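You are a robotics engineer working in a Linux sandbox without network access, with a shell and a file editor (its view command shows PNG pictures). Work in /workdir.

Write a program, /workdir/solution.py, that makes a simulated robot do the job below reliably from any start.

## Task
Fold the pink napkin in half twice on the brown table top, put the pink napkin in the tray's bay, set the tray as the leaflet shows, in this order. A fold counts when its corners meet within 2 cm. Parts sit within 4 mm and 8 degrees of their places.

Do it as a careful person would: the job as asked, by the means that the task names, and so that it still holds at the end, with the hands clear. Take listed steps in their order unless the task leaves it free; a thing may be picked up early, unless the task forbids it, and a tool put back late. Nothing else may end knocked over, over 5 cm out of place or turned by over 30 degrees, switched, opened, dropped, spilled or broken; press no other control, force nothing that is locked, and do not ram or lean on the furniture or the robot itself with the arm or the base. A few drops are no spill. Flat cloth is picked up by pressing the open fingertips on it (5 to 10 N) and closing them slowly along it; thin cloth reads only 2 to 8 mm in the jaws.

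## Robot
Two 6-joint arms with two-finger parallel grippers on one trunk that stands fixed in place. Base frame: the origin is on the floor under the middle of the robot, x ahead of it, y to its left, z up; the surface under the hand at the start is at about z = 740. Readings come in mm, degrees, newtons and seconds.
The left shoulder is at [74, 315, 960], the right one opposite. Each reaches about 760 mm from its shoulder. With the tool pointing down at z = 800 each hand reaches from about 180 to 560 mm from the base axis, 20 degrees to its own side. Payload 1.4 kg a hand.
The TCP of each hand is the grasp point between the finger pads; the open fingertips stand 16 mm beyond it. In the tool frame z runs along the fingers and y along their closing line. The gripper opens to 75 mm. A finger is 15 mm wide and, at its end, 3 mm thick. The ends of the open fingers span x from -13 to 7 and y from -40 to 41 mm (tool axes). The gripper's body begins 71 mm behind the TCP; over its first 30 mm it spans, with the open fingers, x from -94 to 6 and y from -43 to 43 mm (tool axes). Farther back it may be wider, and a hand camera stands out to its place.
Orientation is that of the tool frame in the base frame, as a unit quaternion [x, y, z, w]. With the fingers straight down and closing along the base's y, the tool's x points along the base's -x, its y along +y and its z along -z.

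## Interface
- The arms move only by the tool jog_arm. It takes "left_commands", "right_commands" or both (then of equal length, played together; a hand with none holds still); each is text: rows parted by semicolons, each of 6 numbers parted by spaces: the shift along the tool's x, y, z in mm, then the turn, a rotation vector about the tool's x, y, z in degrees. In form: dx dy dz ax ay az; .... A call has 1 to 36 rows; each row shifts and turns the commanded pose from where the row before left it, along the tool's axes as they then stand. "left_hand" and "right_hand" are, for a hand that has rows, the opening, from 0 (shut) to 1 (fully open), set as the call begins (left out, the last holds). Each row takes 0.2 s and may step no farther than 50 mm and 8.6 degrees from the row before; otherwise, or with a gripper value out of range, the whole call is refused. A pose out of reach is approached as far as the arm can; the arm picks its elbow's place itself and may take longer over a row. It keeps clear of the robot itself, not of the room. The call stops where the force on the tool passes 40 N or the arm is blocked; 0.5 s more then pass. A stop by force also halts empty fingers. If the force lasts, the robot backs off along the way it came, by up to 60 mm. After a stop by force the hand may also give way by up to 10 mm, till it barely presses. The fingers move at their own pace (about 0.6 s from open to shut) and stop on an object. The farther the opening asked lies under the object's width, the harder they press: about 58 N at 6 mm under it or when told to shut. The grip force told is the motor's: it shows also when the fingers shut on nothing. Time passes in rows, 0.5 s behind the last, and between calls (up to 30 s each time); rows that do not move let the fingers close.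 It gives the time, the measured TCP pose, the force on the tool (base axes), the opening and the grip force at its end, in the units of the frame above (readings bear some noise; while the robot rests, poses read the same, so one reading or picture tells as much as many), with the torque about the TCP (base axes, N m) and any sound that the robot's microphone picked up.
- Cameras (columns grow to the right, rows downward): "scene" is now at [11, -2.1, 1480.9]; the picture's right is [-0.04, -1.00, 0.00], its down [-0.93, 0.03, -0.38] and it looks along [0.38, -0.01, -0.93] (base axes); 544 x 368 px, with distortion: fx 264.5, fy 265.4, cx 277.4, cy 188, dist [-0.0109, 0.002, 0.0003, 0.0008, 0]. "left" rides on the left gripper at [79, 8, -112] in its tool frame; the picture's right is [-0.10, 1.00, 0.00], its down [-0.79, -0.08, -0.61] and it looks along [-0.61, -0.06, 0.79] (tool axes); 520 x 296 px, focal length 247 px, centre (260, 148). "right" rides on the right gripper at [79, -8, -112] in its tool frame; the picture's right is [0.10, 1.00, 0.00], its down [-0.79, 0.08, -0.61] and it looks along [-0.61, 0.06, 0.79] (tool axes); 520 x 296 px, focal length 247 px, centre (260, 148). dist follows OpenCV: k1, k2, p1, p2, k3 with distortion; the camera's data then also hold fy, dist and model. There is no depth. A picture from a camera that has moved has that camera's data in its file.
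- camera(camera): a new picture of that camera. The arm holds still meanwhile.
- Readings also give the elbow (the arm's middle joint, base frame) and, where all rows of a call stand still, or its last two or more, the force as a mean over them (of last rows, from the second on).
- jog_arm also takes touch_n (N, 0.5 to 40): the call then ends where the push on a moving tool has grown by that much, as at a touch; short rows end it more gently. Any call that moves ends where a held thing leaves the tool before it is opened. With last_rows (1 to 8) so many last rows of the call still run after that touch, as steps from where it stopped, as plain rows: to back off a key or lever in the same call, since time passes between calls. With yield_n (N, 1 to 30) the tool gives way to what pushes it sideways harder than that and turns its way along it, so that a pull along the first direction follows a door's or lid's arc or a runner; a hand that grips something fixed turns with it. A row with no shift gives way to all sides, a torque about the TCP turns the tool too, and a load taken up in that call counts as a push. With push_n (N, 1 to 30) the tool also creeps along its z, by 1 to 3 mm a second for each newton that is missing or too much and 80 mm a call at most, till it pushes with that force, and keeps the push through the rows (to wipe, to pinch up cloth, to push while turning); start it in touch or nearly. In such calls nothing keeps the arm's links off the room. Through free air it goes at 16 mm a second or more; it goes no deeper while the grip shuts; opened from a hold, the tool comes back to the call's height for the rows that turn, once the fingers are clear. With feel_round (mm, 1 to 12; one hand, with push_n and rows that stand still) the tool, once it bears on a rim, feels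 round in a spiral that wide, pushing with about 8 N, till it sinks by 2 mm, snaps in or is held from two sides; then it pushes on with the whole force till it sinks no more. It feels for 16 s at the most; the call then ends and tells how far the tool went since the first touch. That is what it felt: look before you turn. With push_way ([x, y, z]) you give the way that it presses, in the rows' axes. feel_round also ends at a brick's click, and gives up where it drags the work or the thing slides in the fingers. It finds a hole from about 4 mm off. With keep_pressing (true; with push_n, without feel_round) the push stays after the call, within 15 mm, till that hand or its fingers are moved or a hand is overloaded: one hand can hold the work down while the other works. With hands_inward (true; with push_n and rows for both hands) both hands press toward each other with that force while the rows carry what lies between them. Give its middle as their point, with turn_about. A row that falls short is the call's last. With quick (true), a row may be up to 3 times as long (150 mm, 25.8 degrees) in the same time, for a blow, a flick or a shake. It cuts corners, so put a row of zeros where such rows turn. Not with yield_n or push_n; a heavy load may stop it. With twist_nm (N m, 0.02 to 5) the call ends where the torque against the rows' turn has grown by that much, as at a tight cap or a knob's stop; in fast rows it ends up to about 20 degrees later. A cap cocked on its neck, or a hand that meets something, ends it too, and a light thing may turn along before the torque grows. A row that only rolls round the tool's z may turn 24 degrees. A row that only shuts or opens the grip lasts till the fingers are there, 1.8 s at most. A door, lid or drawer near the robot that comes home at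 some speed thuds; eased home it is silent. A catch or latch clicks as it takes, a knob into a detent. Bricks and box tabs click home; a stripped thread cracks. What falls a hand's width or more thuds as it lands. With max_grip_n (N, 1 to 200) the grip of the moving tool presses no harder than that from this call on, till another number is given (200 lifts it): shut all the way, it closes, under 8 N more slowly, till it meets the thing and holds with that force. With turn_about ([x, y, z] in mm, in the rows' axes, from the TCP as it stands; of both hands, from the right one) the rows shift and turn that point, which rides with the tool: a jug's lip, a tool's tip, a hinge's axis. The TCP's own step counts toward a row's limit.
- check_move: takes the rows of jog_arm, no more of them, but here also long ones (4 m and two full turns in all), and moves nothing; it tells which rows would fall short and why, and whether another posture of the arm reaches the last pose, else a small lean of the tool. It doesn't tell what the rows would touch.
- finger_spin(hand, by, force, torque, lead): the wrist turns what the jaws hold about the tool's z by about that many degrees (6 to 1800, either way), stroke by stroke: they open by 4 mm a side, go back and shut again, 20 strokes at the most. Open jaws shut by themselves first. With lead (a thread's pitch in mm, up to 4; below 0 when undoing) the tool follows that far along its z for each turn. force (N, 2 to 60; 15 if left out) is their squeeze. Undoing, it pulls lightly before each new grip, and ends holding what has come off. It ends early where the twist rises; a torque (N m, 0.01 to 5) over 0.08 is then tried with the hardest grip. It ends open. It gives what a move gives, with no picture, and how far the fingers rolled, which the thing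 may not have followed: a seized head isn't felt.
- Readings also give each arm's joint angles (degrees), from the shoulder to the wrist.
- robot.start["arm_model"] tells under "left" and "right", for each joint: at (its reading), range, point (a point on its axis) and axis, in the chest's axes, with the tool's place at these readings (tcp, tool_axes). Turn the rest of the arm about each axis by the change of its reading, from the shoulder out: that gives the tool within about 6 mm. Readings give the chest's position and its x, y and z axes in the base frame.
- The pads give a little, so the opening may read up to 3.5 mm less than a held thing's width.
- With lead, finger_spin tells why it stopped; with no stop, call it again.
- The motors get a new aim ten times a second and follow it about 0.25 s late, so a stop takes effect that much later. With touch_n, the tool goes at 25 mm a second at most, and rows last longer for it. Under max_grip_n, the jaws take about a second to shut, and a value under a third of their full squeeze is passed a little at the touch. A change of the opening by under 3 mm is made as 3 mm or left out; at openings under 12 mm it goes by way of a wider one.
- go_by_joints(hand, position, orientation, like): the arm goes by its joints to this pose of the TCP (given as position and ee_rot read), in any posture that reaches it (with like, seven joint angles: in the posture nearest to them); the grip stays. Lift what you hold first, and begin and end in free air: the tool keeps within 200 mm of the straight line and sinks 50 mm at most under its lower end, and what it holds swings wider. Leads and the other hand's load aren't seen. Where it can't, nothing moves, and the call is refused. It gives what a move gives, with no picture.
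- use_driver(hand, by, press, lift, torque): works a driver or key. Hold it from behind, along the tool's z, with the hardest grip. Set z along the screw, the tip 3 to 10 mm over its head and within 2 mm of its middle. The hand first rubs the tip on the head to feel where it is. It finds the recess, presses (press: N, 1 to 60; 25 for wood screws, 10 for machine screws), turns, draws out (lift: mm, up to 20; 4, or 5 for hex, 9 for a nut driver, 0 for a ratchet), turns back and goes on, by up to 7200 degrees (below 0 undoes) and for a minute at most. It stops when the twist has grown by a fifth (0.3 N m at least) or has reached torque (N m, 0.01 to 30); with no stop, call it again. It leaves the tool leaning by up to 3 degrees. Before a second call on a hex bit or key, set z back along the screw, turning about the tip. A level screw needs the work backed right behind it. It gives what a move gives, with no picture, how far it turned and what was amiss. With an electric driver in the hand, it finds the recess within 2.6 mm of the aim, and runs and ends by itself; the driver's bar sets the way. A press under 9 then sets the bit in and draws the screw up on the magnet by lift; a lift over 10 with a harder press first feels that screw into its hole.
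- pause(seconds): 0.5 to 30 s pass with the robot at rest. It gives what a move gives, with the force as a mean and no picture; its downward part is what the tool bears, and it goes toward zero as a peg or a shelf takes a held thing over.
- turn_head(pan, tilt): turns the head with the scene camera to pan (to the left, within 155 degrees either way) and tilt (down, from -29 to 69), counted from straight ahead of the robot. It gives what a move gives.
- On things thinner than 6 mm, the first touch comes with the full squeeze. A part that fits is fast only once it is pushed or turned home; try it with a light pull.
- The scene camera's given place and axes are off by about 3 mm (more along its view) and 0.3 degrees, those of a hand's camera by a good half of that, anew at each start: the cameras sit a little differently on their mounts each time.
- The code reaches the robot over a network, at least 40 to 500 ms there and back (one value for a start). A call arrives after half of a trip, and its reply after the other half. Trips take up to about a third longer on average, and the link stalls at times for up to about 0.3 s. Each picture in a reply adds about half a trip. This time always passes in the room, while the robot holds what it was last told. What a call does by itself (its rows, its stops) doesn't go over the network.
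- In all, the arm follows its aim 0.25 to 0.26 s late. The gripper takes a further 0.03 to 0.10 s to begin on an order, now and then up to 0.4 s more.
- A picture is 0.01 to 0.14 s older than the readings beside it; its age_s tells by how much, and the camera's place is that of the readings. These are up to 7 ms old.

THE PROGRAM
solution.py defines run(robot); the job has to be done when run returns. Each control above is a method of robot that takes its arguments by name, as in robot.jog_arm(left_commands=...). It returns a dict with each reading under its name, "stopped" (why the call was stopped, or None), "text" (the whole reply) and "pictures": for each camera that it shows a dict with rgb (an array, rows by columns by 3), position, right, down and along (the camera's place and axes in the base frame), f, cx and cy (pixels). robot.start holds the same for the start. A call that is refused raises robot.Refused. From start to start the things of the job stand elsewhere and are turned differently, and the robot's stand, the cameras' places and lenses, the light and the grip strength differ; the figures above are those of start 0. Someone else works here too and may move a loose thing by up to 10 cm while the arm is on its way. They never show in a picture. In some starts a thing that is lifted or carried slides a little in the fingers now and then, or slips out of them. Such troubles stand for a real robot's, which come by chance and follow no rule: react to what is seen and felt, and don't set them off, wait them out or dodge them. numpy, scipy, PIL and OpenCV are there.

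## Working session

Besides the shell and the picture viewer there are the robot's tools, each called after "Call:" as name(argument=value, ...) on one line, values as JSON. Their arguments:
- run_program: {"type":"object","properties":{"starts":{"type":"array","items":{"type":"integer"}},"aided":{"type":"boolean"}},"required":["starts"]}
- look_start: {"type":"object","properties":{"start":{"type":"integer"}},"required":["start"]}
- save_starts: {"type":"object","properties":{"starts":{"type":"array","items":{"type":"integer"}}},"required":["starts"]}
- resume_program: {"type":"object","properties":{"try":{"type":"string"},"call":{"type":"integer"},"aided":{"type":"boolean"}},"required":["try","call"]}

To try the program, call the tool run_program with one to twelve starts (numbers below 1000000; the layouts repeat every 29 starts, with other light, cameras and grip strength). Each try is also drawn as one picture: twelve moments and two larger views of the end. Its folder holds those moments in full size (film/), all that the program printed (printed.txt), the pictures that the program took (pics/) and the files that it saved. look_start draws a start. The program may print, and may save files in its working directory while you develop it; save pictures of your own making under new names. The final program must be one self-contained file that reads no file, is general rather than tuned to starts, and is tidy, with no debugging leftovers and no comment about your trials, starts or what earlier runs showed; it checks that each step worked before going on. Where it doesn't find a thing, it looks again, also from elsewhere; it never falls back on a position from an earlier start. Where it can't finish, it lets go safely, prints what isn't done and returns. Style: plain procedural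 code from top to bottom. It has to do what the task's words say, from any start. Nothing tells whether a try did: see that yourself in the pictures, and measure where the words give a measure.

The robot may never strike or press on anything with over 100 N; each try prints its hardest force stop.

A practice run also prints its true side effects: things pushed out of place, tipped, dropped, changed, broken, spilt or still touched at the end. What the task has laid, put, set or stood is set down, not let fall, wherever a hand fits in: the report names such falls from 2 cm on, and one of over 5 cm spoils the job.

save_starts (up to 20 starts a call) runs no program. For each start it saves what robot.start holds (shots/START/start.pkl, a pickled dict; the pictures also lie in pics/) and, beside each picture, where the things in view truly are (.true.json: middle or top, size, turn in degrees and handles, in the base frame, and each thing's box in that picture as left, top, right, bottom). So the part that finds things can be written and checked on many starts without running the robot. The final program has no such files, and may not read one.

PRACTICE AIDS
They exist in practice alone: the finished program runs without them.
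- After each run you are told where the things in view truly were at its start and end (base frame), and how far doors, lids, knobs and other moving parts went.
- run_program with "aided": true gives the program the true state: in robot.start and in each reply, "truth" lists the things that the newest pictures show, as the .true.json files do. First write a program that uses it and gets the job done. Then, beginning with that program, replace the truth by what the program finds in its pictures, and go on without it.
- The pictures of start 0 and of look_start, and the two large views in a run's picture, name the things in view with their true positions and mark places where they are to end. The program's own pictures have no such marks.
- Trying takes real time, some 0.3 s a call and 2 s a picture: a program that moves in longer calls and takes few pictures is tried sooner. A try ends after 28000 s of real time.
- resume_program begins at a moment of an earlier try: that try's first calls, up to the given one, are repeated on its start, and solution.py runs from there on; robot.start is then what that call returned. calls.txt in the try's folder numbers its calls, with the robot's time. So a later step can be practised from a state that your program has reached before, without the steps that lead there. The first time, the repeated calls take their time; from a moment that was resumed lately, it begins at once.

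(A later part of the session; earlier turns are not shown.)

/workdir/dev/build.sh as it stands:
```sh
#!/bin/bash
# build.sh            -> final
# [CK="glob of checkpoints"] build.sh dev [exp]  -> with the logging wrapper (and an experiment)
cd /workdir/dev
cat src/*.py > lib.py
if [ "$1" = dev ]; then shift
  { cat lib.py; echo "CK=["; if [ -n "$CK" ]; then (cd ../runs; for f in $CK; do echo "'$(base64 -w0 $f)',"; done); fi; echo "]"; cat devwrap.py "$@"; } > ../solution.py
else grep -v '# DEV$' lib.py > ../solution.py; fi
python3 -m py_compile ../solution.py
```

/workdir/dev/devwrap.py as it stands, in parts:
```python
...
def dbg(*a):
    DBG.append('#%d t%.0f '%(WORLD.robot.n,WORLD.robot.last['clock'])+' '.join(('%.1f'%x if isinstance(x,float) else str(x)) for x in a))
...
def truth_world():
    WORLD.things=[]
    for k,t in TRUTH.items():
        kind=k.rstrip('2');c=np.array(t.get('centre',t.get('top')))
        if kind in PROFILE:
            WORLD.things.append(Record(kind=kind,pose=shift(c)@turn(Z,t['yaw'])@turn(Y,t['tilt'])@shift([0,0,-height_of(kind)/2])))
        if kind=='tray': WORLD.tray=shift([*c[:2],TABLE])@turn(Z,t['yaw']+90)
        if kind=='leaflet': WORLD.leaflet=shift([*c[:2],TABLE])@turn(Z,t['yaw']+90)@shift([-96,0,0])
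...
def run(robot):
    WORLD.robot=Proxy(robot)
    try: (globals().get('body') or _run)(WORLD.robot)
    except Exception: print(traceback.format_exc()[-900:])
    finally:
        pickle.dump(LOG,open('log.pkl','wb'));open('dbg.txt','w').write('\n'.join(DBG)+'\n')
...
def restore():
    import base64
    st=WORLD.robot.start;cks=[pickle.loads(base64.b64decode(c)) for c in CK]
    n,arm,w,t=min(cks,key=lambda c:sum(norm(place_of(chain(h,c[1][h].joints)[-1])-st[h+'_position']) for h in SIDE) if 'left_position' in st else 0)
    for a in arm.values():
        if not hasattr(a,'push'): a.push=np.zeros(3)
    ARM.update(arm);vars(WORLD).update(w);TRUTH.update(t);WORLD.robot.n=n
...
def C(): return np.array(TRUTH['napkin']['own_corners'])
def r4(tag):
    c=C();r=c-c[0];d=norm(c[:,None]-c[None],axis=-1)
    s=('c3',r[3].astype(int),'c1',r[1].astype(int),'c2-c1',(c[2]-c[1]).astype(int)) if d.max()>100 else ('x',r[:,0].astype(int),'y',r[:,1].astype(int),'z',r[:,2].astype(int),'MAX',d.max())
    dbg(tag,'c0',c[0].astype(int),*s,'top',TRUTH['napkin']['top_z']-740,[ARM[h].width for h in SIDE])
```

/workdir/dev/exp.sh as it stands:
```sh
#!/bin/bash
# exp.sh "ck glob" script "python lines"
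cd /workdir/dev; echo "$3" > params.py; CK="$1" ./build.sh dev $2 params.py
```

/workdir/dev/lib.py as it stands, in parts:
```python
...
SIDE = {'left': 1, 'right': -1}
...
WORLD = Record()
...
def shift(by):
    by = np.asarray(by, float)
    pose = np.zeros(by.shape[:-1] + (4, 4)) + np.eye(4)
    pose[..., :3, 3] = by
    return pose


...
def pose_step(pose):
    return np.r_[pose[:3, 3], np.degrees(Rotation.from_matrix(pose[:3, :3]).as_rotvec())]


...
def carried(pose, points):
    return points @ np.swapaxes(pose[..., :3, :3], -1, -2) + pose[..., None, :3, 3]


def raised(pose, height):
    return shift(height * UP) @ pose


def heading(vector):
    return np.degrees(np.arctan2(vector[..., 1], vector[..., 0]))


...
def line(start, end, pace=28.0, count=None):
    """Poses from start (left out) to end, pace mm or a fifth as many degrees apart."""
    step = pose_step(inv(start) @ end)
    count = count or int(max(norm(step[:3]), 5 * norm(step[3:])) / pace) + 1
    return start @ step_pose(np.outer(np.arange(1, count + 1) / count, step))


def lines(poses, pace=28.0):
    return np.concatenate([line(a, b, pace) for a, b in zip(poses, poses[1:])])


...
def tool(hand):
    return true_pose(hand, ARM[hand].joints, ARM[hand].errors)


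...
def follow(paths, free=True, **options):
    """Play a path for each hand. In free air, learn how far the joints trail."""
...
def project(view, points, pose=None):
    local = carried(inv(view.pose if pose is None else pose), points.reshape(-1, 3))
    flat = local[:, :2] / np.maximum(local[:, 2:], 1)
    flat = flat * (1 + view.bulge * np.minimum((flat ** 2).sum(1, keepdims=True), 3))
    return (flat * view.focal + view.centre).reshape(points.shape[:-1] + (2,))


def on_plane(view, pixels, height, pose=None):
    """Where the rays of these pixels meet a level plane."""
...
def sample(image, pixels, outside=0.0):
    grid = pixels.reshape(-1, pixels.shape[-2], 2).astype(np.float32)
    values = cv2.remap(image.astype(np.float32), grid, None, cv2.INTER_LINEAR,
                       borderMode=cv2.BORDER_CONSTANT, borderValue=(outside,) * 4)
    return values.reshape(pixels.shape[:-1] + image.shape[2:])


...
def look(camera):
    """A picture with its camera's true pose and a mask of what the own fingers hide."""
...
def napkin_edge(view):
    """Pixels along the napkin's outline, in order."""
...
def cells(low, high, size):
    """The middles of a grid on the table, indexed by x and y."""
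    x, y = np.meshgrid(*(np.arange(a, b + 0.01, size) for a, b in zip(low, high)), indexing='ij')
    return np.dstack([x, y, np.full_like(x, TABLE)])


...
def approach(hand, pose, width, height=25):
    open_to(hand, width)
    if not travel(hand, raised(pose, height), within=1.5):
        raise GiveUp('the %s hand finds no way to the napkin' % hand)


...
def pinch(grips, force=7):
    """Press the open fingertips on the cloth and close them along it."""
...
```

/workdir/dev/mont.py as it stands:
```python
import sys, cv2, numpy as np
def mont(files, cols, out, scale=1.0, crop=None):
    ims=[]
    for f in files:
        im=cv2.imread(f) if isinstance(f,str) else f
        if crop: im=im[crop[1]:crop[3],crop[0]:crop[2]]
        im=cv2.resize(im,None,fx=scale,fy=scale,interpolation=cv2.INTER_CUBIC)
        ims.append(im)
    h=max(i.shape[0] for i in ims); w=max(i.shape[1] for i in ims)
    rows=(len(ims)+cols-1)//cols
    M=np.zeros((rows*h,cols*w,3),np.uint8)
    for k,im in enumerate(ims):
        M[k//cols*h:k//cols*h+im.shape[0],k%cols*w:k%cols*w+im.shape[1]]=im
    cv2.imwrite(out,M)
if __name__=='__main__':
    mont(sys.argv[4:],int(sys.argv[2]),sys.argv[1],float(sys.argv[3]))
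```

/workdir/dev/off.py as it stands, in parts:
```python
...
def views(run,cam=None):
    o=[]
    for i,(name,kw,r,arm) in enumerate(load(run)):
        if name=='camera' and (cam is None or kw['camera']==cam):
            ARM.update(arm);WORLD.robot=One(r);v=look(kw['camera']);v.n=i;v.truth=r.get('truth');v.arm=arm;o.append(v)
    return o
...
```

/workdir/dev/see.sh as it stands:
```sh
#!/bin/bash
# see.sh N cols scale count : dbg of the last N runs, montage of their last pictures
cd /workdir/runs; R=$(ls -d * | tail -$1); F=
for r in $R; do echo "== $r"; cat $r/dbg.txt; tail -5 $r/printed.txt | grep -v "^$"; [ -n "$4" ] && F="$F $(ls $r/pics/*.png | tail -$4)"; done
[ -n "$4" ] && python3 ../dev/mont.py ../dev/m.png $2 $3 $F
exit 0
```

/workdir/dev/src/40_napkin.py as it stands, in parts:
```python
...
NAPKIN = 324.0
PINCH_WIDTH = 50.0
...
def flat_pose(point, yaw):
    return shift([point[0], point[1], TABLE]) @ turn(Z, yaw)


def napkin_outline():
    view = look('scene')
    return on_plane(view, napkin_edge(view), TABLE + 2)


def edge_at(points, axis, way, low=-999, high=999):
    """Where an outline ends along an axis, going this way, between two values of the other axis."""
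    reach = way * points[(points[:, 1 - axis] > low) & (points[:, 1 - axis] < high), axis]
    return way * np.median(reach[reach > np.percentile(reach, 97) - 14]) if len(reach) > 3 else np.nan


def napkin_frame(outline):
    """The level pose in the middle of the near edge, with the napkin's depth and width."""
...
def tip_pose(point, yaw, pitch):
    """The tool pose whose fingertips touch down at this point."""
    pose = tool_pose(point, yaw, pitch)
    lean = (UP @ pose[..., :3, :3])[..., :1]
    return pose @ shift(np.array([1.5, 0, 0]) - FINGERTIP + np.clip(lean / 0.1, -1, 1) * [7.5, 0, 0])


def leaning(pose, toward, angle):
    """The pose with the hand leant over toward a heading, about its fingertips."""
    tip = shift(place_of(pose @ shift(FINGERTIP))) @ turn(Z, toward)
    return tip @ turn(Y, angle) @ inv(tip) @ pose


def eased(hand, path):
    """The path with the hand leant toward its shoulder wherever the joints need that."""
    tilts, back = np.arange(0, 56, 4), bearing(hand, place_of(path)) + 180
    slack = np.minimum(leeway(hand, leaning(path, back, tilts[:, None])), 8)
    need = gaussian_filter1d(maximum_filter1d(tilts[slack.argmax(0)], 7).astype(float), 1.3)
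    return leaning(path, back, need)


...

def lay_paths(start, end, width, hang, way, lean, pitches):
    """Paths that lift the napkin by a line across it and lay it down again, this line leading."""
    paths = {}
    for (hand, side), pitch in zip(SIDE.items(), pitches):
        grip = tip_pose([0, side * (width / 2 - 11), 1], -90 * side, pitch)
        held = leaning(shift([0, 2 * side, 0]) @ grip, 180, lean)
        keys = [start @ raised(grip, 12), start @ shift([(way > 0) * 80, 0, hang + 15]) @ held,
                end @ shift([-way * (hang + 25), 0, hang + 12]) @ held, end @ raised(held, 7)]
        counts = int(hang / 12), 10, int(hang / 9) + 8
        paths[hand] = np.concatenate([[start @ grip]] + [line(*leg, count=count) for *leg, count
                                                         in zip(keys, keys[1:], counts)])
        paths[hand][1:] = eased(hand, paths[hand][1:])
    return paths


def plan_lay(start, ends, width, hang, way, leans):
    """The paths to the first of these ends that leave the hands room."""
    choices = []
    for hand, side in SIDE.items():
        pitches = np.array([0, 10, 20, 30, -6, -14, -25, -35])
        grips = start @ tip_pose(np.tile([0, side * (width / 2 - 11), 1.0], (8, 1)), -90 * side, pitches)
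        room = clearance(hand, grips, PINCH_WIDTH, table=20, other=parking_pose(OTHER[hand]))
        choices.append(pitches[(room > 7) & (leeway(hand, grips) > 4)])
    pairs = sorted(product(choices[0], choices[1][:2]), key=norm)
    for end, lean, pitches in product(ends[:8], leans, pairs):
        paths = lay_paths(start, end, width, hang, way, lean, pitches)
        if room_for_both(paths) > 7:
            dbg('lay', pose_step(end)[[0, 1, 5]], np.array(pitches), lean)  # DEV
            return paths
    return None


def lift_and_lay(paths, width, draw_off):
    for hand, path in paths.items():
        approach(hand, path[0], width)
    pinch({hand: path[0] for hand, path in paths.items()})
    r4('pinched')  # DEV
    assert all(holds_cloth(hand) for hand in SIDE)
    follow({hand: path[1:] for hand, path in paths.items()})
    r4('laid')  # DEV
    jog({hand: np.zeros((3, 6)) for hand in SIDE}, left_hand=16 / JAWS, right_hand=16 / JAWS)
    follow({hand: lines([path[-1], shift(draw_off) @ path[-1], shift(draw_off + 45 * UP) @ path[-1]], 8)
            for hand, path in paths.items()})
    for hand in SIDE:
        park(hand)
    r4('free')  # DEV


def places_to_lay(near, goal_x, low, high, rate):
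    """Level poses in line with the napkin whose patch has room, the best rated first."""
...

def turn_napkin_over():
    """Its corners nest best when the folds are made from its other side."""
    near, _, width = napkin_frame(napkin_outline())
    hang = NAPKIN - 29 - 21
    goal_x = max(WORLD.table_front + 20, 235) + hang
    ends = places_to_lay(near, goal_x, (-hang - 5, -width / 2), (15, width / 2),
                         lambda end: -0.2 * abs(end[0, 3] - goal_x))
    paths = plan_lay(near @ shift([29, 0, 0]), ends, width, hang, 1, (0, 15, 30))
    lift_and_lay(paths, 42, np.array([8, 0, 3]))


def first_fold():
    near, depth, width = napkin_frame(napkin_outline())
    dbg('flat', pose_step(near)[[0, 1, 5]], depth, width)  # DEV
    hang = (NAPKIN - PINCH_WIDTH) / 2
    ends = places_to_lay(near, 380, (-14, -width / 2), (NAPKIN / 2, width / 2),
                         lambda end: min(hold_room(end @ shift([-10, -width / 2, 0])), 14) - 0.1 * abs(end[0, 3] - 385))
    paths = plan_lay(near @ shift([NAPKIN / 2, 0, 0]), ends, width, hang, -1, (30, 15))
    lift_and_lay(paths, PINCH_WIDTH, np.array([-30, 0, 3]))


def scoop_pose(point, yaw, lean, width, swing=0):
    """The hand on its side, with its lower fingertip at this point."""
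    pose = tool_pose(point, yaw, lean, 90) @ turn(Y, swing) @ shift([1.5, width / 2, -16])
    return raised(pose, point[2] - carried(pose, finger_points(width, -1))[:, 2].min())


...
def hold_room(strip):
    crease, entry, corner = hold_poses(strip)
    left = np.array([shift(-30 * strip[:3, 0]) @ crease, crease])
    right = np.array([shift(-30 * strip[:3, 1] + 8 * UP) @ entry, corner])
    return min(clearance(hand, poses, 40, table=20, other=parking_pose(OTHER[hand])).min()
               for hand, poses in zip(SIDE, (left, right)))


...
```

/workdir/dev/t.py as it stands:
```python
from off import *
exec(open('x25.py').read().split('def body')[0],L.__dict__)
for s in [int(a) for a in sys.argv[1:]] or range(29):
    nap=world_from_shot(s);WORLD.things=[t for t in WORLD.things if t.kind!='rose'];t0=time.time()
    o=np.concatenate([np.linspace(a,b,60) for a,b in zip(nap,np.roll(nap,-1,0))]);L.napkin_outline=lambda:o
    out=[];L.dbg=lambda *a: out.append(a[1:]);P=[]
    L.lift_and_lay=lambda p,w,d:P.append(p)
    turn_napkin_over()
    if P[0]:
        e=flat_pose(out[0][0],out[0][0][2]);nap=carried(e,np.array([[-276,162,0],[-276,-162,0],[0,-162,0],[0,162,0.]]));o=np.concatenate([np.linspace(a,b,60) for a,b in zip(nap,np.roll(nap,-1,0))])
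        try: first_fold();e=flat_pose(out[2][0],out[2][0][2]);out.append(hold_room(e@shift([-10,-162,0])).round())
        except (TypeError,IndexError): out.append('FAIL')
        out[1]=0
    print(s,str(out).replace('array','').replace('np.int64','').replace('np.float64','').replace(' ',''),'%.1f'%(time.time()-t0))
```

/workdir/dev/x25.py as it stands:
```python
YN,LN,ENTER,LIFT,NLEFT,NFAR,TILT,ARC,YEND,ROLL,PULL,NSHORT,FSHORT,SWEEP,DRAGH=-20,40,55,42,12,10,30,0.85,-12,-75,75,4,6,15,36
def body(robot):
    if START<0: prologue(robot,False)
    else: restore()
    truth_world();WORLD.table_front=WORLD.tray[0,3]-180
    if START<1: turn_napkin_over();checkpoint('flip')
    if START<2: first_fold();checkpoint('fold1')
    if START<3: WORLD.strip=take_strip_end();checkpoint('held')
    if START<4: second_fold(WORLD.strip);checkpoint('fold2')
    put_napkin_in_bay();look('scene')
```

View /workdir/dev/m.png

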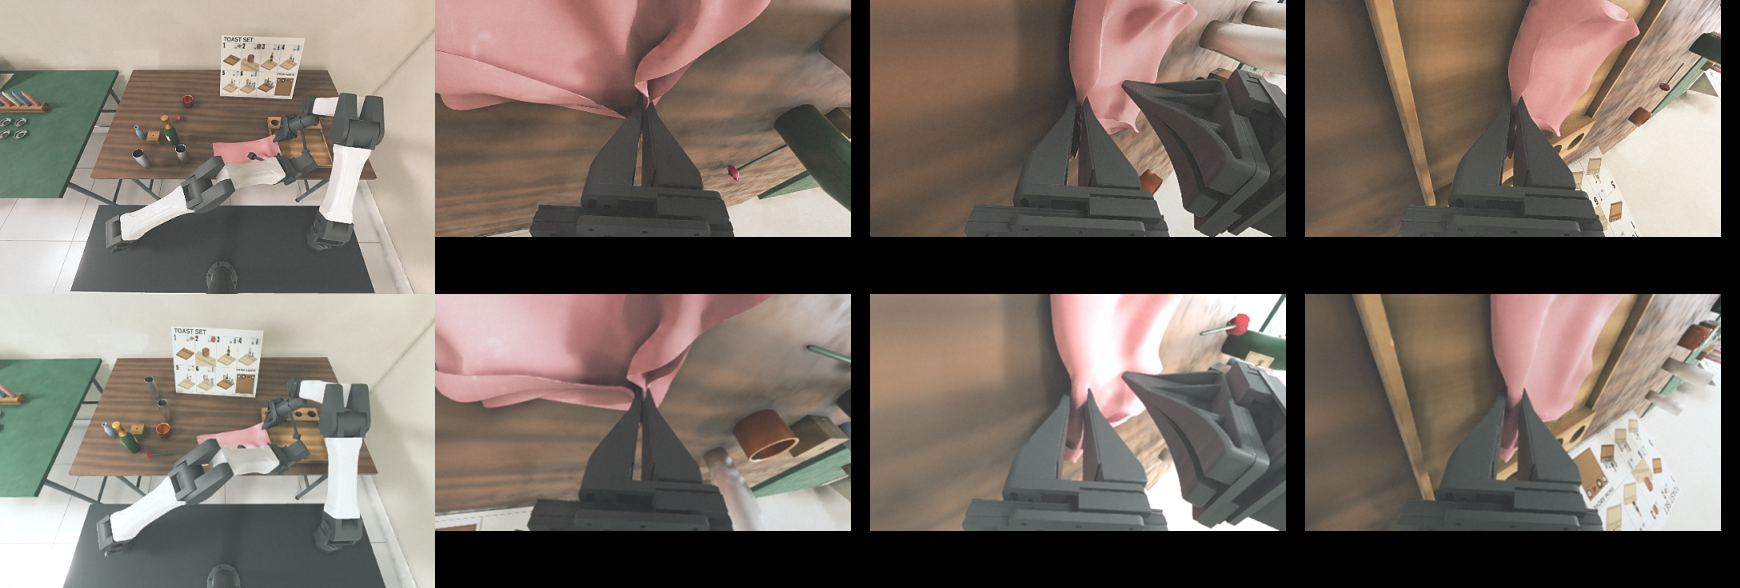

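```bash
cd /workdir/dev; python3 - <<'E'
s=open('src/40_napkin.py').read()
a=s.index('def lay_paths');b=s.index('def plan_lay')
s=s[:a]+'''def line_across(outline, row):
    """The level pose in the middle of the line this far from the near edge, and the line's length."""
    near, _, width = napkin_frame(outline)
    local, ends = carried(inv(near), outline), []
    for side in (1, -1):
        x = edge_at(local, X, -1, *sorted(side * (width / 2 - np.array([14, 50])))) + row
        ends.append([x, edge_at(local, Y, side, x - 25, x + 25), 0])
    left, right = carried(near, np.array(ends))
    return flat_pose((left + right) / 2, heading(left - right) - 90), norm(left - right)


def lay_paths(start, end, width, hang, way, lean, pitches):
    """Paths that lift the napkin by a line across it and lay it down again, this line leading."""
    paths = {}
    for (hand, side), pitch in zip(SIDE.items(), pitches):
        grip = tip_pose([0, side * (width / 2 - 11), 1], -90 * side, pitch)
        held = leaning(shift([0, side * max(2, 160 - width / 2), 0]) @ grip, 180, lean)
        keys = [start @ raised(grip, 12), start @ shift([(way > 0) * 80, 0, hang + 45]) @ held]
        keys += [end @ shift([-way * back, 0, height]) @ held for back, height
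                 in ((hang + TAUT + 10, hang + 45), (hang + TAUT - 5, hang + 10), (TAUT, 14), (0, 7))]
        counts = int(hang / 12), 10, 6, int(hang / 9), 6
        paths[hand] = np.concatenate([[start @ grip]] + [line(*leg, count=count) for *leg, count
                                                         in zip(keys, keys[1:], counts)])
        paths[hand][1:] = eased(hand, paths[hand][1:])
    return paths


'''+s[b:]
a=s.index('def turn_napkin_over');b=s.index('def scoop_pose')
s=s[:a]+'''def turn_napkin_over():
    """Its corners nest best when the folds are made from its other side."""
    start, width = line_across(napkin_outline(), NAPKIN / 6)
    hang = NAPKIN * 5 / 6 - PINCH_WIDTH / 2
    goal_x = max(WORLD.table_front + 22 + hang, 520)
    dbg('line', pose_step(start)[[0, 1, 5]], width)  # DEV
    ends = places_to_lay(start, goal_x, (-hang - 5, -width / 2), (22, width / 2),
                         lambda end: -0.2 * abs(end[0, 3] - goal_x))
    lift_and_lay(plan_lay(start, ends, width, hang, 1, (0, 15, 30)), PINCH_WIDTH, np.array([FLIPOFF, 0, 3]))


def first_fold():
    outline = napkin_outline()
    start, width = line_across(outline, NAPKIN / 2)
    dbg('line', pose_step(start)[[0, 1, 5]], width, 'depth', napkin_frame(outline)[1])  # DEV
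    hang = (NAPKIN - PINCH_WIDTH) / 2
    ends = places_to_lay(start, 380, (-14, -width / 2), (NAPKIN / 2, width / 2),
                         lambda end: min(hold_room(end @ shift([-10, -width / 2, 0])), 14) - 0.1 * abs(end[0, 3] - 385))
    lift_and_lay(plan_lay(start, ends, width, hang, -1, (30, 15)), PINCH_WIDTH, np.array([-30, 0, 3]))


'''+s[b:]
s=s.replace('''    follow({hand: path[1:] for hand, path in paths.items()})
    r4('laid')  # DEV
''','''    n = len(paths['left']); k = n - (6 + (27 if n > 60 else 15))  # DEV
    follow({hand: path[1:k - 6] for hand, path in paths.items()}); r4('hang')  # DEV
    follow({hand: path[k - 6:-6] for hand, path in paths.items()}); r4('down')  # DEV
    follow({hand: path[-6:] for hand, path in paths.items()})
    r4('laid')  # DEV
''')
open('src/40_napkin.py','w').write(s)
s=open('devwrap.py').read()
s=s.replace("print(traceback.format_exc()[-900:])","dbg('EXC',*[l.strip()[:110] for l in traceback.format_exc().split('\\n') if l.strip() and not set(l.strip())<=set('~^')][-3:])")
open('devwrap.py','w').write(s)
s=open('x25.py').read().replace('DRAGH=','DRAGH,TAUT,FLIPOFF=').replace(',15,36',',15,36,40,12').replace("if START<3","if STOP<3: return look('scene')\n    if START<3")
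open('x25.py','w').write(s)
t=open('t.py').read().replace("[-276,162,0],[-276,-162,0],[0,-162,0],[0,162,0.]","[-250,162,0],[-250,-162,0],[20,-162,0],[20,162,0.]").replace("L.dbg=lambda *a: out.append(a[1:])","L.dbg=lambda *a: out.append(a[1:]) if a[0]=='lay' else 0").replace("out[2]","out[1]").replace("        out[1]=0\n","")
open('t.py','w').write(t)
E
./build.sh; python3 t.py | cut -c1-120
```

```text
0 [(([520.,109.2,-0.4]),([0,0]),0),(([380.1,126.1,-0.4]),([-6,0]),30),(15.0)] 0.4
1 [] 1.4
2 [(([537.,-40.2,-0.]),([0,0]),0),(([380.,-32.2,0.]),([-6,0]),30),(16.0)] 0.5
3 [(([520.,58.9,-0.4]),([-14,0]),0),(([380.1,83.8,-0.4]),([0,0]),30),(15.0)] 0.5
4 [(([586.9,-5.,0.]),([0,0]),0),(([380.,19.,0.]),([0,0]),30),(17.0)] 0.5
5 [(([539.6,-41.1,0.]),([0,0]),0),'FAIL'] 6.8
6 [(([587.,50.8,-0.2]),([-35,10]),0),(([380.,51.5,0.]),([-35,10]),30),(12.0)] 0.8
7 [(([537.2,101.3,0.]),([-25,10]),0),(([380.,101.3,0.]),([-25,10]),30),(12.0)] 0.7
8 [(([587.2,0.6,0.]),([-6,0]),0),(([380.,16.6,0.]),([0,0]),30),(15.0)] 0.6
9 [(([537.,-90.6,-0.4]),([-6,0]),0),(([380.1,-65.6,-0.4]),([0,0]),30),(17.0)] 0.6
10 [(([537.,-90.6,-0.4]),([0,0]),0),(([380.,-89.6,-0.4]),([0,0]),30),(13.0)] 0.5
11 [(([520.,59.2,-0.4]),([0,0]),0),(([380.1,76.1,-0.4]),([0,0]),30),(15.0)] 0.4
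12 [(([587.,-57.5,0.5]),([-6,0]),0),(([379.8,-35.5,0.5]),([0,0]),30),(15.0)] 0.5
13 [(([537.,-40.8,0.2]),([0,0]),0),(([380.,-41.3,0.2]),([-6,0]),30),(13.0)] 0.5
14 [(([587.,-90.6,-0.4]),([20,0]),0),'FAIL'] 0.7
15 [(([500.1,17.6,-0.5]),([-25,10]),0),(([360.,18.9,0.]),([-25,10]),30),(13.0)] 0.6
16 [(([587.,9.4,-0.4]),([0,0]),0),(([380.1,26.7,-0.4]),([0,0]),30),(17.0)] 0.5
17 [(([520.,-90.8,-0.4]),([-14,0]),0),(([380.1,-65.9,-0.4]),([-14,0]),30),(17.0)] 0.6
18 [(([586.9,3.9,0.]),([-25,10]),0),(([380.,19.9,0.]),([-25,10]),30),(17.0)] 0.8
19 [(([519.9,-107.6,-1.6]),([-6,0]),0),(([380.7,-79.7,-1.6]),([-14,0]),15),(15.0)] 0.8
20 [(([536.9,53.7,0.]),([0,0]),0),(([380.,69.7,0.]),([0,0]),30),(17.0)] 0.5
21 [(([587.,-4.4,0.]),([0,0]),0),(([380.,19.6,0.]),([0,0]),30),(17.0)] 0.5
22 [(([587.,109.4,-0.4]),([0,0]),0),(([380.1,126.7,-0.4]),([0,10]),30),(17.0)] 0.5
23 [(([520.,-90.8,-0.]),([0,0]),0),(([380.,-82.8,0.]),([-14,0]),30),(15.0)] 0.6
24 [(([537.,-43.1,-0.2]),([-6,0]),0),(([380.1,-18.6,-0.2]),([-6,0]),30),(17.0)] 0.5
25 [(([520.,9.2,-0.4]),([-6,0]),0),(([380.1,34.1,-0.4]),([-25,10]),30),(17.0)] 0.8
26 [(([520.,-49.9,-0.5]),([-25,10]),0),(([380.2,-24.6,-0.5]),([-25,10]),30),(15.0)] 0.9
27 [(([500.,-33.,-0.4]),([0,0]),0),(([360.,-32.1,0.]),([0,0]),30),(13.0)] 0.3
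28 [(([587.,59.4,-0.4]),([0,0]),0),(([380.,60.7,-0.4]),([0,0]),30),(13.0)] 0.4
```

```bash
cd /workdir/dev; ./exp.sh "" "x25.py" "START=-1;STOP=2"
```

```text
(no output)
```

Call:
run_program(starts=[2,12,19,20], aided=true)

```text
start 2: the program ran to its end; ended at 207 s after 86 calls; force stops 0; side effects: none; picture: runs/057_start2/film.png
truly, at the start (base frame, mm): pink napkin middle [458.0, -47.0, 740.0], its own corners [[290.0, 119.0, 741.0], [295.0, -205.0, 741.0], [618.0, -205.0, 742.0], [613.0, 117.0, 741.0]], 100% lying open; brown table top top [640.0, -50.0, 740.0], turned -90.0 degrees; tray's bay top [415.0, -375.0, 748.0], turned -90.0 degrees; toasting flute middle [422.0, 195.0, 799.0], turned 22.0 degrees; copper bottle sleeve middle [312.0, 185.0, 762.0], turned -170.0 degrees; slim vase middle [331.0, 293.0, 782.0], turned 145.0 degrees; toasting flute middle [482.0, 460.0, 799.0], turned -135.0 degrees; small sparkling wine bottle middle [583.0, 229.0, 832.0], turned 134.0 degrees; silk rose middle [473.0, 407.0, 749.0], turned -99.0 degrees; rose block middle [460.0, 335.0, 761.0], turned -90.0 degrees; oak toast tray middle [450.0, -375.0, 754.0], turned -90.0 degrees
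truly, at the end (base frame, mm): pink napkin middle [447.0, -31.0, 742.0], its own corners [[519.0, 137.0, 741.0], [526.0, -183.0, 741.0], [496.0, -189.0, 741.0], [492.0, 127.0, 741.0]], 50% lying open; brown table top top [640.0, -50.0, 740.0], turned -90.0 degrees; tray's bay top [415.0, -375.0, 748.0], turned -90.0 degrees; toasting flute middle [422.0, 195.0, 799.0], turned 22.0 degrees; copper bottle sleeve middle [312.0, 185.0, 762.0], turned -170.0 degrees; slim vase middle [331.0, 293.0, 782.0], turned 145.0 degrees; toasting flute middle [482.0, 460.0, 799.0], turned -135.0 degrees; small sparkling wine bottle middle [583.0, 229.0, 832.0], turned 134.0 degrees; silk rose middle [473.0, 407.0, 749.0], turned -99.0 degrees; rose block middle [460.0, 335.0, 761.0], turned -90.0 degrees; oak toast tray middle [450.0, -375.0, 754.0], turned -90.0 degrees

start 12: the program ran to its end; ended at 221 s after 93 calls; force stops 0; side effects: none; picture: runs/057_start12/film.png
truly, at the start (base frame, mm): pink napkin middle [531.0, -64.0, 740.0], its own corners [[364.0, 103.0, 741.0], [367.0, -220.0, 741.0], [689.0, -223.0, 743.0], [687.0, 99.0, 741.0]], 100% lying open; brown table top top [690.0, -50.0, 740.0], turned -90.0 degrees; tray's bay top [465.0, -375.0, 748.0], turned -90.0 degrees; toasting flute middle [369.0, 345.0, 799.0], turned 78.0 degrees; copper bottle sleeve middle [755.0, 194.0, 762.0], turned 29.0 degrees; slim vase middle [529.0, 406.0, 782.0], turned 112.0 degrees; toasting flute middle [392.0, 172.0, 799.0], turned 145.0 degrees; small sparkling wine bottle middle [502.0, 239.0, 832.0], turned -180.0 degrees; silk rose middle [614.0, 271.0, 749.0], turned 32.0 degrees; rose block middle [510.0, 335.0, 761.0], turned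 -90.0 degrees; oak toast tray middle [500.0, -375.0, 754.0], turned -90.0 degrees
truly, at the end (base frame, mm): pink napkin middle [449.0, -35.0, 742.0], its own corners [[532.0, 126.0, 741.0], [518.0, -188.0, 742.0], [516.0, -200.0, 742.0], [502.0, 115.0, 741.0]], 52% lying open; brown table top top [690.0, -50.0, 740.0], turned -90.0 degrees; tray's bay top [465.0, -375.0, 748.0], turned -90.0 degrees; toasting flute middle [369.0, 345.0, 799.0], turned 78.0 degrees; copper bottle sleeve middle [755.0, 194.0, 762.0], turned 29.0 degrees; slim vase middle [529.0, 406.0, 782.0], turned 112.0 degrees; toasting flute middle [392.0, 172.0, 799.0], turned 145.0 degrees; small sparkling wine bottle middle [502.0, 239.0, 832.0], turned -180.0 degrees; silk rose middle [614.0, 271.0, 749.0], turned 32.0 degrees; rose block middle [510.0, 335.0, 761.0], turned -90.0 degrees; oak toast tray middle [500.0, -375.0, 754.0], turned -90.0 degrees

start 19: the program ran to its end; ended at 244 s after 90 calls; force stops 0; side effects: none; picture: runs/057_start19/film.png
truly, at the start (base frame, mm): pink napkin middle [399.0, -110.0, 740.0], its own corners [[238.0, 63.0, 741.0], [229.0, -260.0, 741.0], [551.0, -275.0, 742.0], [561.0, 47.0, 741.0]], 100% lying open; brown table top top [590.0, -100.0, 740.0], turned -90.0 degrees; tray's bay top [365.0, -425.0, 748.0], turned -90.0 degrees; toasting flute middle [309.0, 113.0, 799.0], turned 35.0 degrees; copper bottle sleeve middle [695.0, 143.0, 762.0], turned -71.0 degrees; slim vase middle [494.0, 233.0, 782.0], turned 52.0 degrees; toasting flute middle [458.0, 368.0, 799.0], turned -93.0 degrees; small sparkling wine bottle middle [363.0, 192.0, 832.0], turned 88.0 degrees; silk rose middle [379.0, 351.0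, 750.0], turned 76.0 degrees; rose block middle [388.0, 309.0, 761.0], turned -87.0 degrees; oak toast tray middle [400.0, -425.0, 754.0], turned -90.0 degrees
truly, at the end (base frame, mm): pink napkin middle [445.0, -84.0, 742.0], its own corners [[533.0, 78.0, 742.0], [512.0, -243.0, 741.0], [499.0, -253.0, 742.0], [529.0, 69.0, 741.0]], 51% lying open; brown table top top [590.0, -100.0, 740.0], turned -90.0 degrees; tray's bay top [365.0, -425.0, 748.0], turned -90.0 degrees; toasting flute middle [309.0, 113.0, 799.0], turned 35.0 degrees; copper bottle sleeve middle [695.0, 143.0, 762.0], turned -71.0 degrees; slim vase middle [494.0, 233.0, 782.0], turned 52.0 degrees; toasting flute middle [458.0, 368.0, 799.0], turned -93.0 degrees; small sparkling wine bottle middle [363.0, 192.0, 832.0], turned 88.0 degrees; silk rose middle [379.0, 351.0, 750.0], turned 76.0 degrees; oak toast tray middle [400.0, -425.0, 754.0], turned -90.0 degrees; rose block middle [388.0, 309.0, 761.0], turned -87.0 degrees

start 20: the program ran to its end; ended at 212 s after 82 calls; force stops 0; side effects: none; picture: runs/057_start20/film.png
truly, at the start (base frame, mm): pink napkin middle [507.0, 47.0, 740.0], its own corners [[335.0, 209.0, 741.0], [347.0, -114.0, 741.0], [669.0, -108.0, 742.0], [659.0, 214.0, 741.0]], 100% lying open; brown table top top [640.0, 50.0, 740.0], turned -90.0 degrees; tray's bay top [415.0, -275.0, 748.0], turned -90.0 degrees; toasting flute middle [548.0, 333.0, 799.0], turned 32.0 degrees; copper bottle sleeve middle [320.0, 359.0, 762.0], turned 152.0 degrees; slim vase middle [305.0, 267.0, 782.0], turned 170.0 degrees; toasting flute middle [582.0, 415.0, 799.0], turned -24.0 degrees; small sparkling wine bottle middle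 [657.0, 259.0, 832.0], turned 19.0 degrees; silk rose middle [396.0, 414.0, 749.0], turned 11.0 degrees; rose block middle [460.0, 435.0, 761.0], turned -90.0 degrees; oak toast tray middle [450.0, -275.0, 754.0], turned -90.0 degrees
truly, at the end (base frame, mm): pink napkin middle [446.0, 59.0, 742.0], its own corners [[521.0, 225.0, 741.0], [523.0, -89.0, 742.0], [523.0, -101.0, 743.0], [489.0, 214.0, 741.0]], 53% lying open; brown table top top [640.0, 50.0, 740.0], turned -90.0 degrees; tray's bay top [415.0, -275.0, 748.0], turned -90.0 degrees; toasting flute middle [548.0, 333.0, 799.0], turned 32.0 degrees; copper bottle sleeve middle [320.0, 359.0, 762.0], turned 152.0 degrees; slim vase middle [305.0, 267.0, 782.0], turned 170.0 degrees; toasting flute middle [582.0, 415.0, 799.0], turned -24.0 degrees; small sparkling wine bottle middle [657.0, 259.0, 832.0], turned 19.0 degrees; silk rose middle [396.0, 414.0, 749.0], turned 11.0 degrees; rose block middle [460.0, 435.0, 761.0], turned -90.0 degrees; oak toast tray middle [450.0, -275.0, 754.0], turned -90.0 degrees
```

```bash
cd /workdir/dev; ./see.sh 4 | grep -v "cal \|fittings\|CHECKPOINT [cf][al]" | cut -c1-120; cat > ortho.py <<'E'
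from off import *
import os
R=sorted(os.listdir('/workdir/runs'))[-int(sys.argv[1]):];cols=[]
for r in R:
    V=views(r,'scene');ims=[]
    for k in sys.argv[2:]:
      try:
        v=V[int(k)];c=on_plane(v,napkin_edge(v),742).mean(0);g=cells(c[:2]-190,c[:2]+190,1.4)[::-1,::-1]
        ims.append(np.clip((sample(v.rgb,project(v,g))[...,::-1]-60)*1.3,0,255).astype(np.uint8)[:270,:270])
      except Exception: ims.append(np.zeros((270,270,3),np.uint8))
    cols.append(np.vstack(ims))
cv2.imwrite('m.png',np.hstack(cols))
E
python3 ortho.py 4 -2 -1
```

```text
== 057_start12
#38 t74 line [422.1 -60.1  -0.1] 318.6
#38 t74 lay [587.  -60.5  -0.1] [-6  0] 0
#56 t115 pinched c0 [399 104 741] c3 [263  -1   0] c1 [  -5 -319    0] c2-c1 [277  -6   2] top 27.0 [1.2, 2.3]
#57 t122 hang c0 [ 266  101 1023] c3 [  11    5 -222] c1 [  29 -314  -15] c2-c1 [   1   -2 -225] top 314.0 [1.2, 2.3]
#58 t130 down c0 [518 101 761] c3 [-194   19  -20] c1 [ -10 -318  -19] c2-c1 [-216   16  -15] top 28.0 [1.2, 2.3]
#59 t132 laid c0 [564 103 756] c3 [-217    6  -15] c1 [ -12 -319  -14] c2-c1 [-222    2   -1] top 21.0 [1.2, 2.3]
#65 t150 free c0 [540 104 741] c3 [-193    5    0] c1 [  10 -318    1] c2-c1 [-219    0   -1] top 20.0 [16.1, 16.3]
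#66 t150 line [500.  -61.9  -2.1] 316.7 depth 273.3
#66 t150 lay [380.9 -33.6  -2.1] [0 0] 30
#83 t190 pinched c0 [519  99 742] c3 [-154    9   -1] c1 [  18 -316   -1] c2-c1 [-188    2    0] top 26.0 [1.8, 2.3]
#84 t195 hang c0 [602 127 785] c3 [-27  -9  -9] c1 [ -19 -318   -2] c2-c1 [-32 -12  -6] top 194.0 [1.8, 2.3]
#85 t200 down c0 [570 126 741] c3 [-28 -11   0] c1 [ -15 -316    1] c2-c1 [ -2 -12   0] top 29.0 [1.8, 2.3]
#86 t202 laid c0 [531 126 741] c3 [-29 -11   0] c1 [ -13 -314    1] c2-c1 [ -2 -12   0] top 22.0 [1.8, 2.3]
#92 t221 free c0 [532 126 741] c3 [-30 -11   0] c1 [ -14 -314    1] c2-c1 [ -2 -12   0] top 18.0 [15.9, 16.3]
#92 t221 CHECKPOINT fold1
== 057_start19
#38 t88 line [ 282.2 -104.9   -2.3] 319.0
#38 t88 lay [ 520.1 -106.4   -2.3] [-6  0] 0
#50 t127 pinched c0 [256  60 741] c3 [280 -11   0] c1 [ -10 -321    0] c2-c1 [283 -13   1] top 30.0 [1.8, 2.1]
#51 t134 hang c0 [224  69 994] c3 [  22  -16 -194] c1 [   4 -315   -7] c2-c1 [   6   -3 -192] top 311.0 [1.8, 2.1]
#52 t142 down c0 [458  62 741] c3 [-192    5    0] c1 [ -20 -320    1] c2-c1 [-189    2   -1] top 32.0 [1.8, 2.1]
#53 t144 laid c0 [491  61 741] c3 [-193    2    0] c1 [ -16 -320    1] c2-c1 [-190   -1   -1] top 24.0 [1.8, 2.3]
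#59 t163 free c0 [487  60 741] c3 [-189    3    0] c1 [ -13 -317    1] c2-c1 [-188   -3   -1] top 15.0 [15.6, 16.4]
#60 t163 line [ 444.3 -110.    -1.9] 321.2 depth 254.5
#60 t163 lay [380.8 -84.    0. ] [-6  0] 15
#80 t207 pinched c0 [470  61 741] c3 [-154   -2    0] c1 [ -13 -319   10] c2-c1 [-148   -6  -10] top 28.0 [1.8, 1.8]
#81 t212 hang c0 [588  89 786] c3 [-30  -7  -2] c1 [  -1 -318   -6] c2-c1 [ -9 -10  -2] top 198.0 [1.8, 1.8]
#82 t217 down c0 [570  85 741] c3 [-25  -6   0] c1 [  -5 -320    1] c2-c1 [-10  -2  -1] top 28.0 [1.8, 1.8]
#83 t220 laid c0 [532  86 742] c3 [ -3 -13  -1] c1 [  -1 -320   -1] c2-c1 [-24 -15   1] top 25.0 [1.8, 1.8]
#89 t243 free c0 [533  78 742] c3 [-4 -9 -1] c1 [ -21 -321   -1] c2-c1 [-13 -10   1] top 28.0 [15.6, 15.9]
#89 t243 CHECKPOINT fold1
== 057_start2
#38 t73 line [348.6 -42.4   0.5] 317.2
#38 t73 lay [537.  -40.7   0.5] [0 0] 0
#51 t106 pinched c0 [306 120 741] c3 [284  -2   0] c1 [   5 -323    0] c2-c1 [283  -2   1] top 25.0 [1.9, 2.2]
#52 t112 hang c0 [223 115 989] c3 [   7  -24 -191] c1 [   7 -311   -1] c2-c1 [  17   -3 -192] top 312.0 [1.9, 2.2]
#53 t120 down c0 [458 122 741] c3 [-186   -5    0] c1 [  -4 -322    1] c2-c1 [-184   -6   -1] top 30.0 [1.9, 2.2]
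#54 t122 laid c0 [492 120 741] c3 [-188   -5    0] c1 [  -2 -323    1] c2-c1 [-189   -4   -1] top 23.0 [1.9, 2.2]
#60 t139 free c0 [489 117 741] c3 [-185   -2    0] c1 [   0 -321    1] c2-c1 [-188   -3   -1] top 16.0 [15.8, 16.2]
#61 t139 line [463.7 -48.7   0.2] 320.2 depth 254.0
#61 t139 lay [379.9 -32.9   0.2] [-6  0] 30
#76 t177 pinched c0 [472 116 752] c3 [-142   -1  -11] c1 [  -2 -319   -5] c2-c1 [-145   -6   -6] top 24.0 [2.2, 2.2]
#77 t182 hang c0 [576 137 785] c3 [-2 -8 -5] c1 [   8 -321   -5] c2-c1 [-26  -8  -4] top 195.0 [2.2, 2.2]
#78 t187 down c0 [555 138 741] c3 [-27 -10   0] c1 [  11 -319    0] c2-c1 [-30  -7   0] top 24.0 [2.2, 2.2]
#79 t189 laid c0 [519 137 741] c3 [-27 -10   0] c1 [   7 -320    0] c2-c1 [-30  -6   0] top 19.0 [2.2, 2.2]
#85 t207 free c0 [519 137 741] c3 [-27 -10   0] c1 [   7 -320    0] c2-c1 [-30  -6   0] top 15.0 [16.1, 16.2]
#85 t207 CHECKPOINT fold1
== 057_start20
#38 t79 line [398.3  43.8   1.8] 318.2
#38 t79 lay [536.9  48.2   0. ] [0 0] 0
#50 t113 pinched c0 [367 211 741] c3 [273 -13   0] c1 [  -6 -320    0] c2-c1 [274 -16   1] top 27.0 [2.3, 1.4]
#51 t120 hang c0 [ 246  216 1002] c3 [   3  -15 -222] c1 [ -24 -308  -11] c2-c1 [  -1  -28 -200] top 309.0 [2.2, 1.4]
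#52 t128 down c0 [471 217 741] c3 [-224  -20   -3] c1 [ -18 -319    2] c2-c1 [-197  -24   -2] top 27.0 [2.2, 1.4]
#53 t130 laid c0 [505 218 742] c3 [-222  -20   -1] c1 [ -14 -318    3] c2-c1 [-196  -25   -4] top 22.0 [2.3, 1.4]
#59 t147 free c0 [504 216 741] c3 [-221  -23    0] c1 [  -7 -319    1] c2-c1 [-196  -27   -1] top 18.0 [16.3, 15.5]
#60 t147 line [454.1  34.7   3.7] 321.3 depth 269.2
#60 t147 lay [378.6  54.    0. ] [0 0] 30
#72 t180 pinched c0 [488 217 741] c3 [-181  -22    0] c1 [ -11 -319    1] c2-c1 [-158  -26   -1] top 31.0 [2.3, 2.2]
#73 t185 hang c0 [581 228 782] c3 [-20  -8  -4] c1 [  -2 -317    4] c2-c1 [-13 -14  -9] top 195.0 [2.3, 2.2]
#74 t190 down c0 [558 229 741] c3 [-32 -11   0] c1 [   2 -313    1] c2-c1 [  0 -13   1] top 31.0 [2.3, 2.2]
#75 t192 laid c0 [521 225 741] c3 [-32 -11   0] c1 [   2 -314    1] c2-c1 [  0 -12   1] top 20.0 [2.3, 2.2]
#81 t211 free c0 [521 225 741] c3 [-32 -11   0] c1 [   2 -314    1] c2-c1 [  0 -12   1] top 18.0 [16.3, 16.1]
#81 t211 CHECKPOINT fold1
```

View /workdir/dev/m.png

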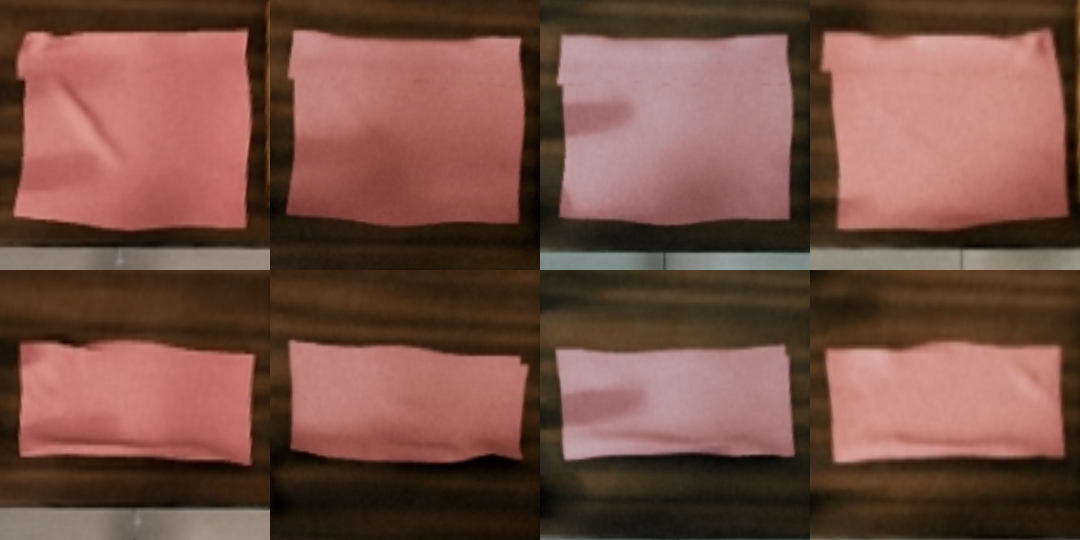

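```bash
cd /workdir/dev; cat > x27.py <<'E'
exec(open_text) if 0 else None
YN,LN,ENTER,LIFT,NLEFT,NFAR,TILT,ARC,YEND,ROLL,PULL,NSHORT,FSHORT,SWEEP,DRAGH,TAUT,FLIPOFF=-20,40,55,42,12,10,30,0.85,-12,-75,75,4,6,15,36,40,12
def o():
    c=C();return '(%d,%d,%d|%d,%d,%d)'%(*(c[3]-c[0]),*(c[2]-c[1]))
def body(robot):
    restore();truth_world()
    start,width=line_across(napkin_outline(),162);hang=137
    end=flat_pose([380,start[1,3]+10],0)
    G={h:tip_pose([0,s*(width/2-11),1],-90*s,0) for h,s in SIDE.items()}
    for h in SIDE: approach(h,start@G[h],50)
    pinch({h:start@G[h] for h in SIDE});r4('pinched')
    def go(keys,lean,pace=9):
        P={h:eased(h,lines([tool(h)]+[end@shift([b,2*s,z])@leaning(G[h],180,lean) for b,z in keys],pace)) for h,s in SIDE.items()}
        follow(P)
    V={'old':([(162,152)],[(80,80)],[(0,7)]),
       'trail':([(225,180),(215,125)],[(140,115)],[(10,14),(0,7)]),
       'flat':([(225,180),(220,155)],[(130,95)],[(0,7)]),
       'short':([(175,180),(172,135)],[(130,120)],[(0,7)])}
    for k in ('trail','old','flat','short','trail','old','flat','short'):
        a,b,c=V[k]
        go([(100,185),(a[0][0],185)],30,14);s=[o()]
        for keys in (a,b,c):
            go(keys,30);s.append(o())
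            if keys is b and WORLD.robot.n<92: look('left')
        dbg(k,*s,TRUTH['napkin']['top_z']-740)
E
sed -i 1d x27.py; ./exp.sh "057*/ck_flip.pkl" x27.py ""; grep CHECK ../runs/057*/dbg.txt | grep flip
```

```text
../runs/057_start12/dbg.txt:#65 t150 CHECKPOINT flip
../runs/057_start19/dbg.txt:#59 t163 CHECKPOINT flip
../runs/057_start2/dbg.txt:#60 t139 CHECKPOINT flip
../runs/057_start20/dbg.txt:#59 t147 CHECKPOINT flip
```

Call:
resume_program(try="057_start2", call=60, aided=true)

```text
start 2: the program ran to its end; ended at 291 s after 53 calls; force stops 0; side effects: toast napkin is still touched; picture: runs/058_start2/film.png
truly, at the start (base frame, mm): pink napkin middle [458.0, -47.0, 740.0], its own corners [[290.0, 119.0, 741.0], [295.0, -205.0, 741.0], [618.0, -205.0, 742.0], [613.0, 117.0, 741.0]], 100% lying open; brown table top top [640.0, -50.0, 740.0], turned -90.0 degrees; tray's bay top [415.0, -375.0, 748.0], turned -90.0 degrees; toasting flute middle [422.0, 195.0, 799.0], turned 22.0 degrees; copper bottle sleeve middle [312.0, 185.0, 762.0], turned -170.0 degrees; slim vase middle [331.0, 293.0, 782.0], turned 145.0 degrees; toasting flute middle [482.0, 460.0, 799.0], turned -135.0 degrees; small sparkling wine bottle middle [583.0, 229.0, 832.0], turned 134.0 degrees; silk rose middle [473.0, 407.0, 749.0], turned -99.0 degrees; rose block middle [460.0, 335.0, 761.0], turned -90.0 degrees; oak toast tray middle [450.0, -375.0, 754.0], turned -90.0 degrees
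truly, at the end (base frame, mm): pink napkin middle [473.0, 68.0, 753.0], its own corners [[450.0, 182.0, 741.0], [532.0, -35.0, 741.0], [378.0, 17.0, 741.0], [520.0, 111.0, 769.0]], 32% lying open; brown table top top [640.0, -50.0, 740.0], turned -90.0 degrees; toasting flute middle [422.0, 195.0, 799.0], turned 22.0 degrees; copper bottle sleeve middle [312.0, 185.0, 762.0], turned -170.0 degrees; slim vase middle [331.0, 293.0, 782.0], turned 145.0 degrees; toasting flute middle [482.0, 460.0, 799.0], turned -135.0 degrees; small sparkling wine bottle middle [583.0, 229.0, 832.0], turned 134.0 degrees; oak toast tray middle [450.0, -375.0, 754.0], turned -90.0 degrees
```

```bash
cd /workdir/dev; ./see.sh 1 3 1 3
```

```text
== 058_start2
#79 t176 pinched c0 [472 115 751] c3 [-135   12  -10] c1 [   2 -317   -9] c2-c1 [-177    9   -1] top 24.0 [1.8, 0.0]
#84 t191 trail (48,-20,-133|-111,117,-1) (51,-62,-99|-111,118,-1) (98,-35,-83|-113,120,-1) (109,-23,44|-143,88,-1) 62.0
#89 t204 old (32,-33,-135|-143,81,-1) (32,-35,-134|-143,80,-1) (94,-53,-58|-145,81,-1) (121,-39,36|-148,81,-1) 55.0
#93 t219 flat (17,-28,-138|-109,114,-1) (12,-34,-138|-113,117,-1) (97,-70,-67|-112,117,-1) (118,-71,45|-147,82,0) 53.0
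#97 t233 short (33,-29,-138|-149,75,0) (24,-38,-131|-150,78,0) (62,-58,-102|-148,78,0) (121,-57,42|-152,69,0) 46.0
#101 t249 trail (14,-29,-139|-127,90,0) (36,-57,-118|-129,90,0) (96,-40,-99|-130,89,0) (113,-32,61|-153,63,0) 62.0
#105 t262 old (33,-20,-138|-155,63,0) (30,-29,-138|-155,64,0) (101,-53,-48|-155,64,0) (125,-35,33|-158,58,0) 56.0
#109 t277 flat (4,-22,-131|-127,82,-1) (18,-42,-118|-129,80,-2) (44,-87,-15|-129,80,-2) (61,-68,38|-152,53,-1) 61.0
#113 t291 short (14,-58,-89|-150,61,0) (0,-91,-36|-150,60,0) (21,-91,-21|-149,60,0) (70,-71,28|-154,52,0) 56.0
```

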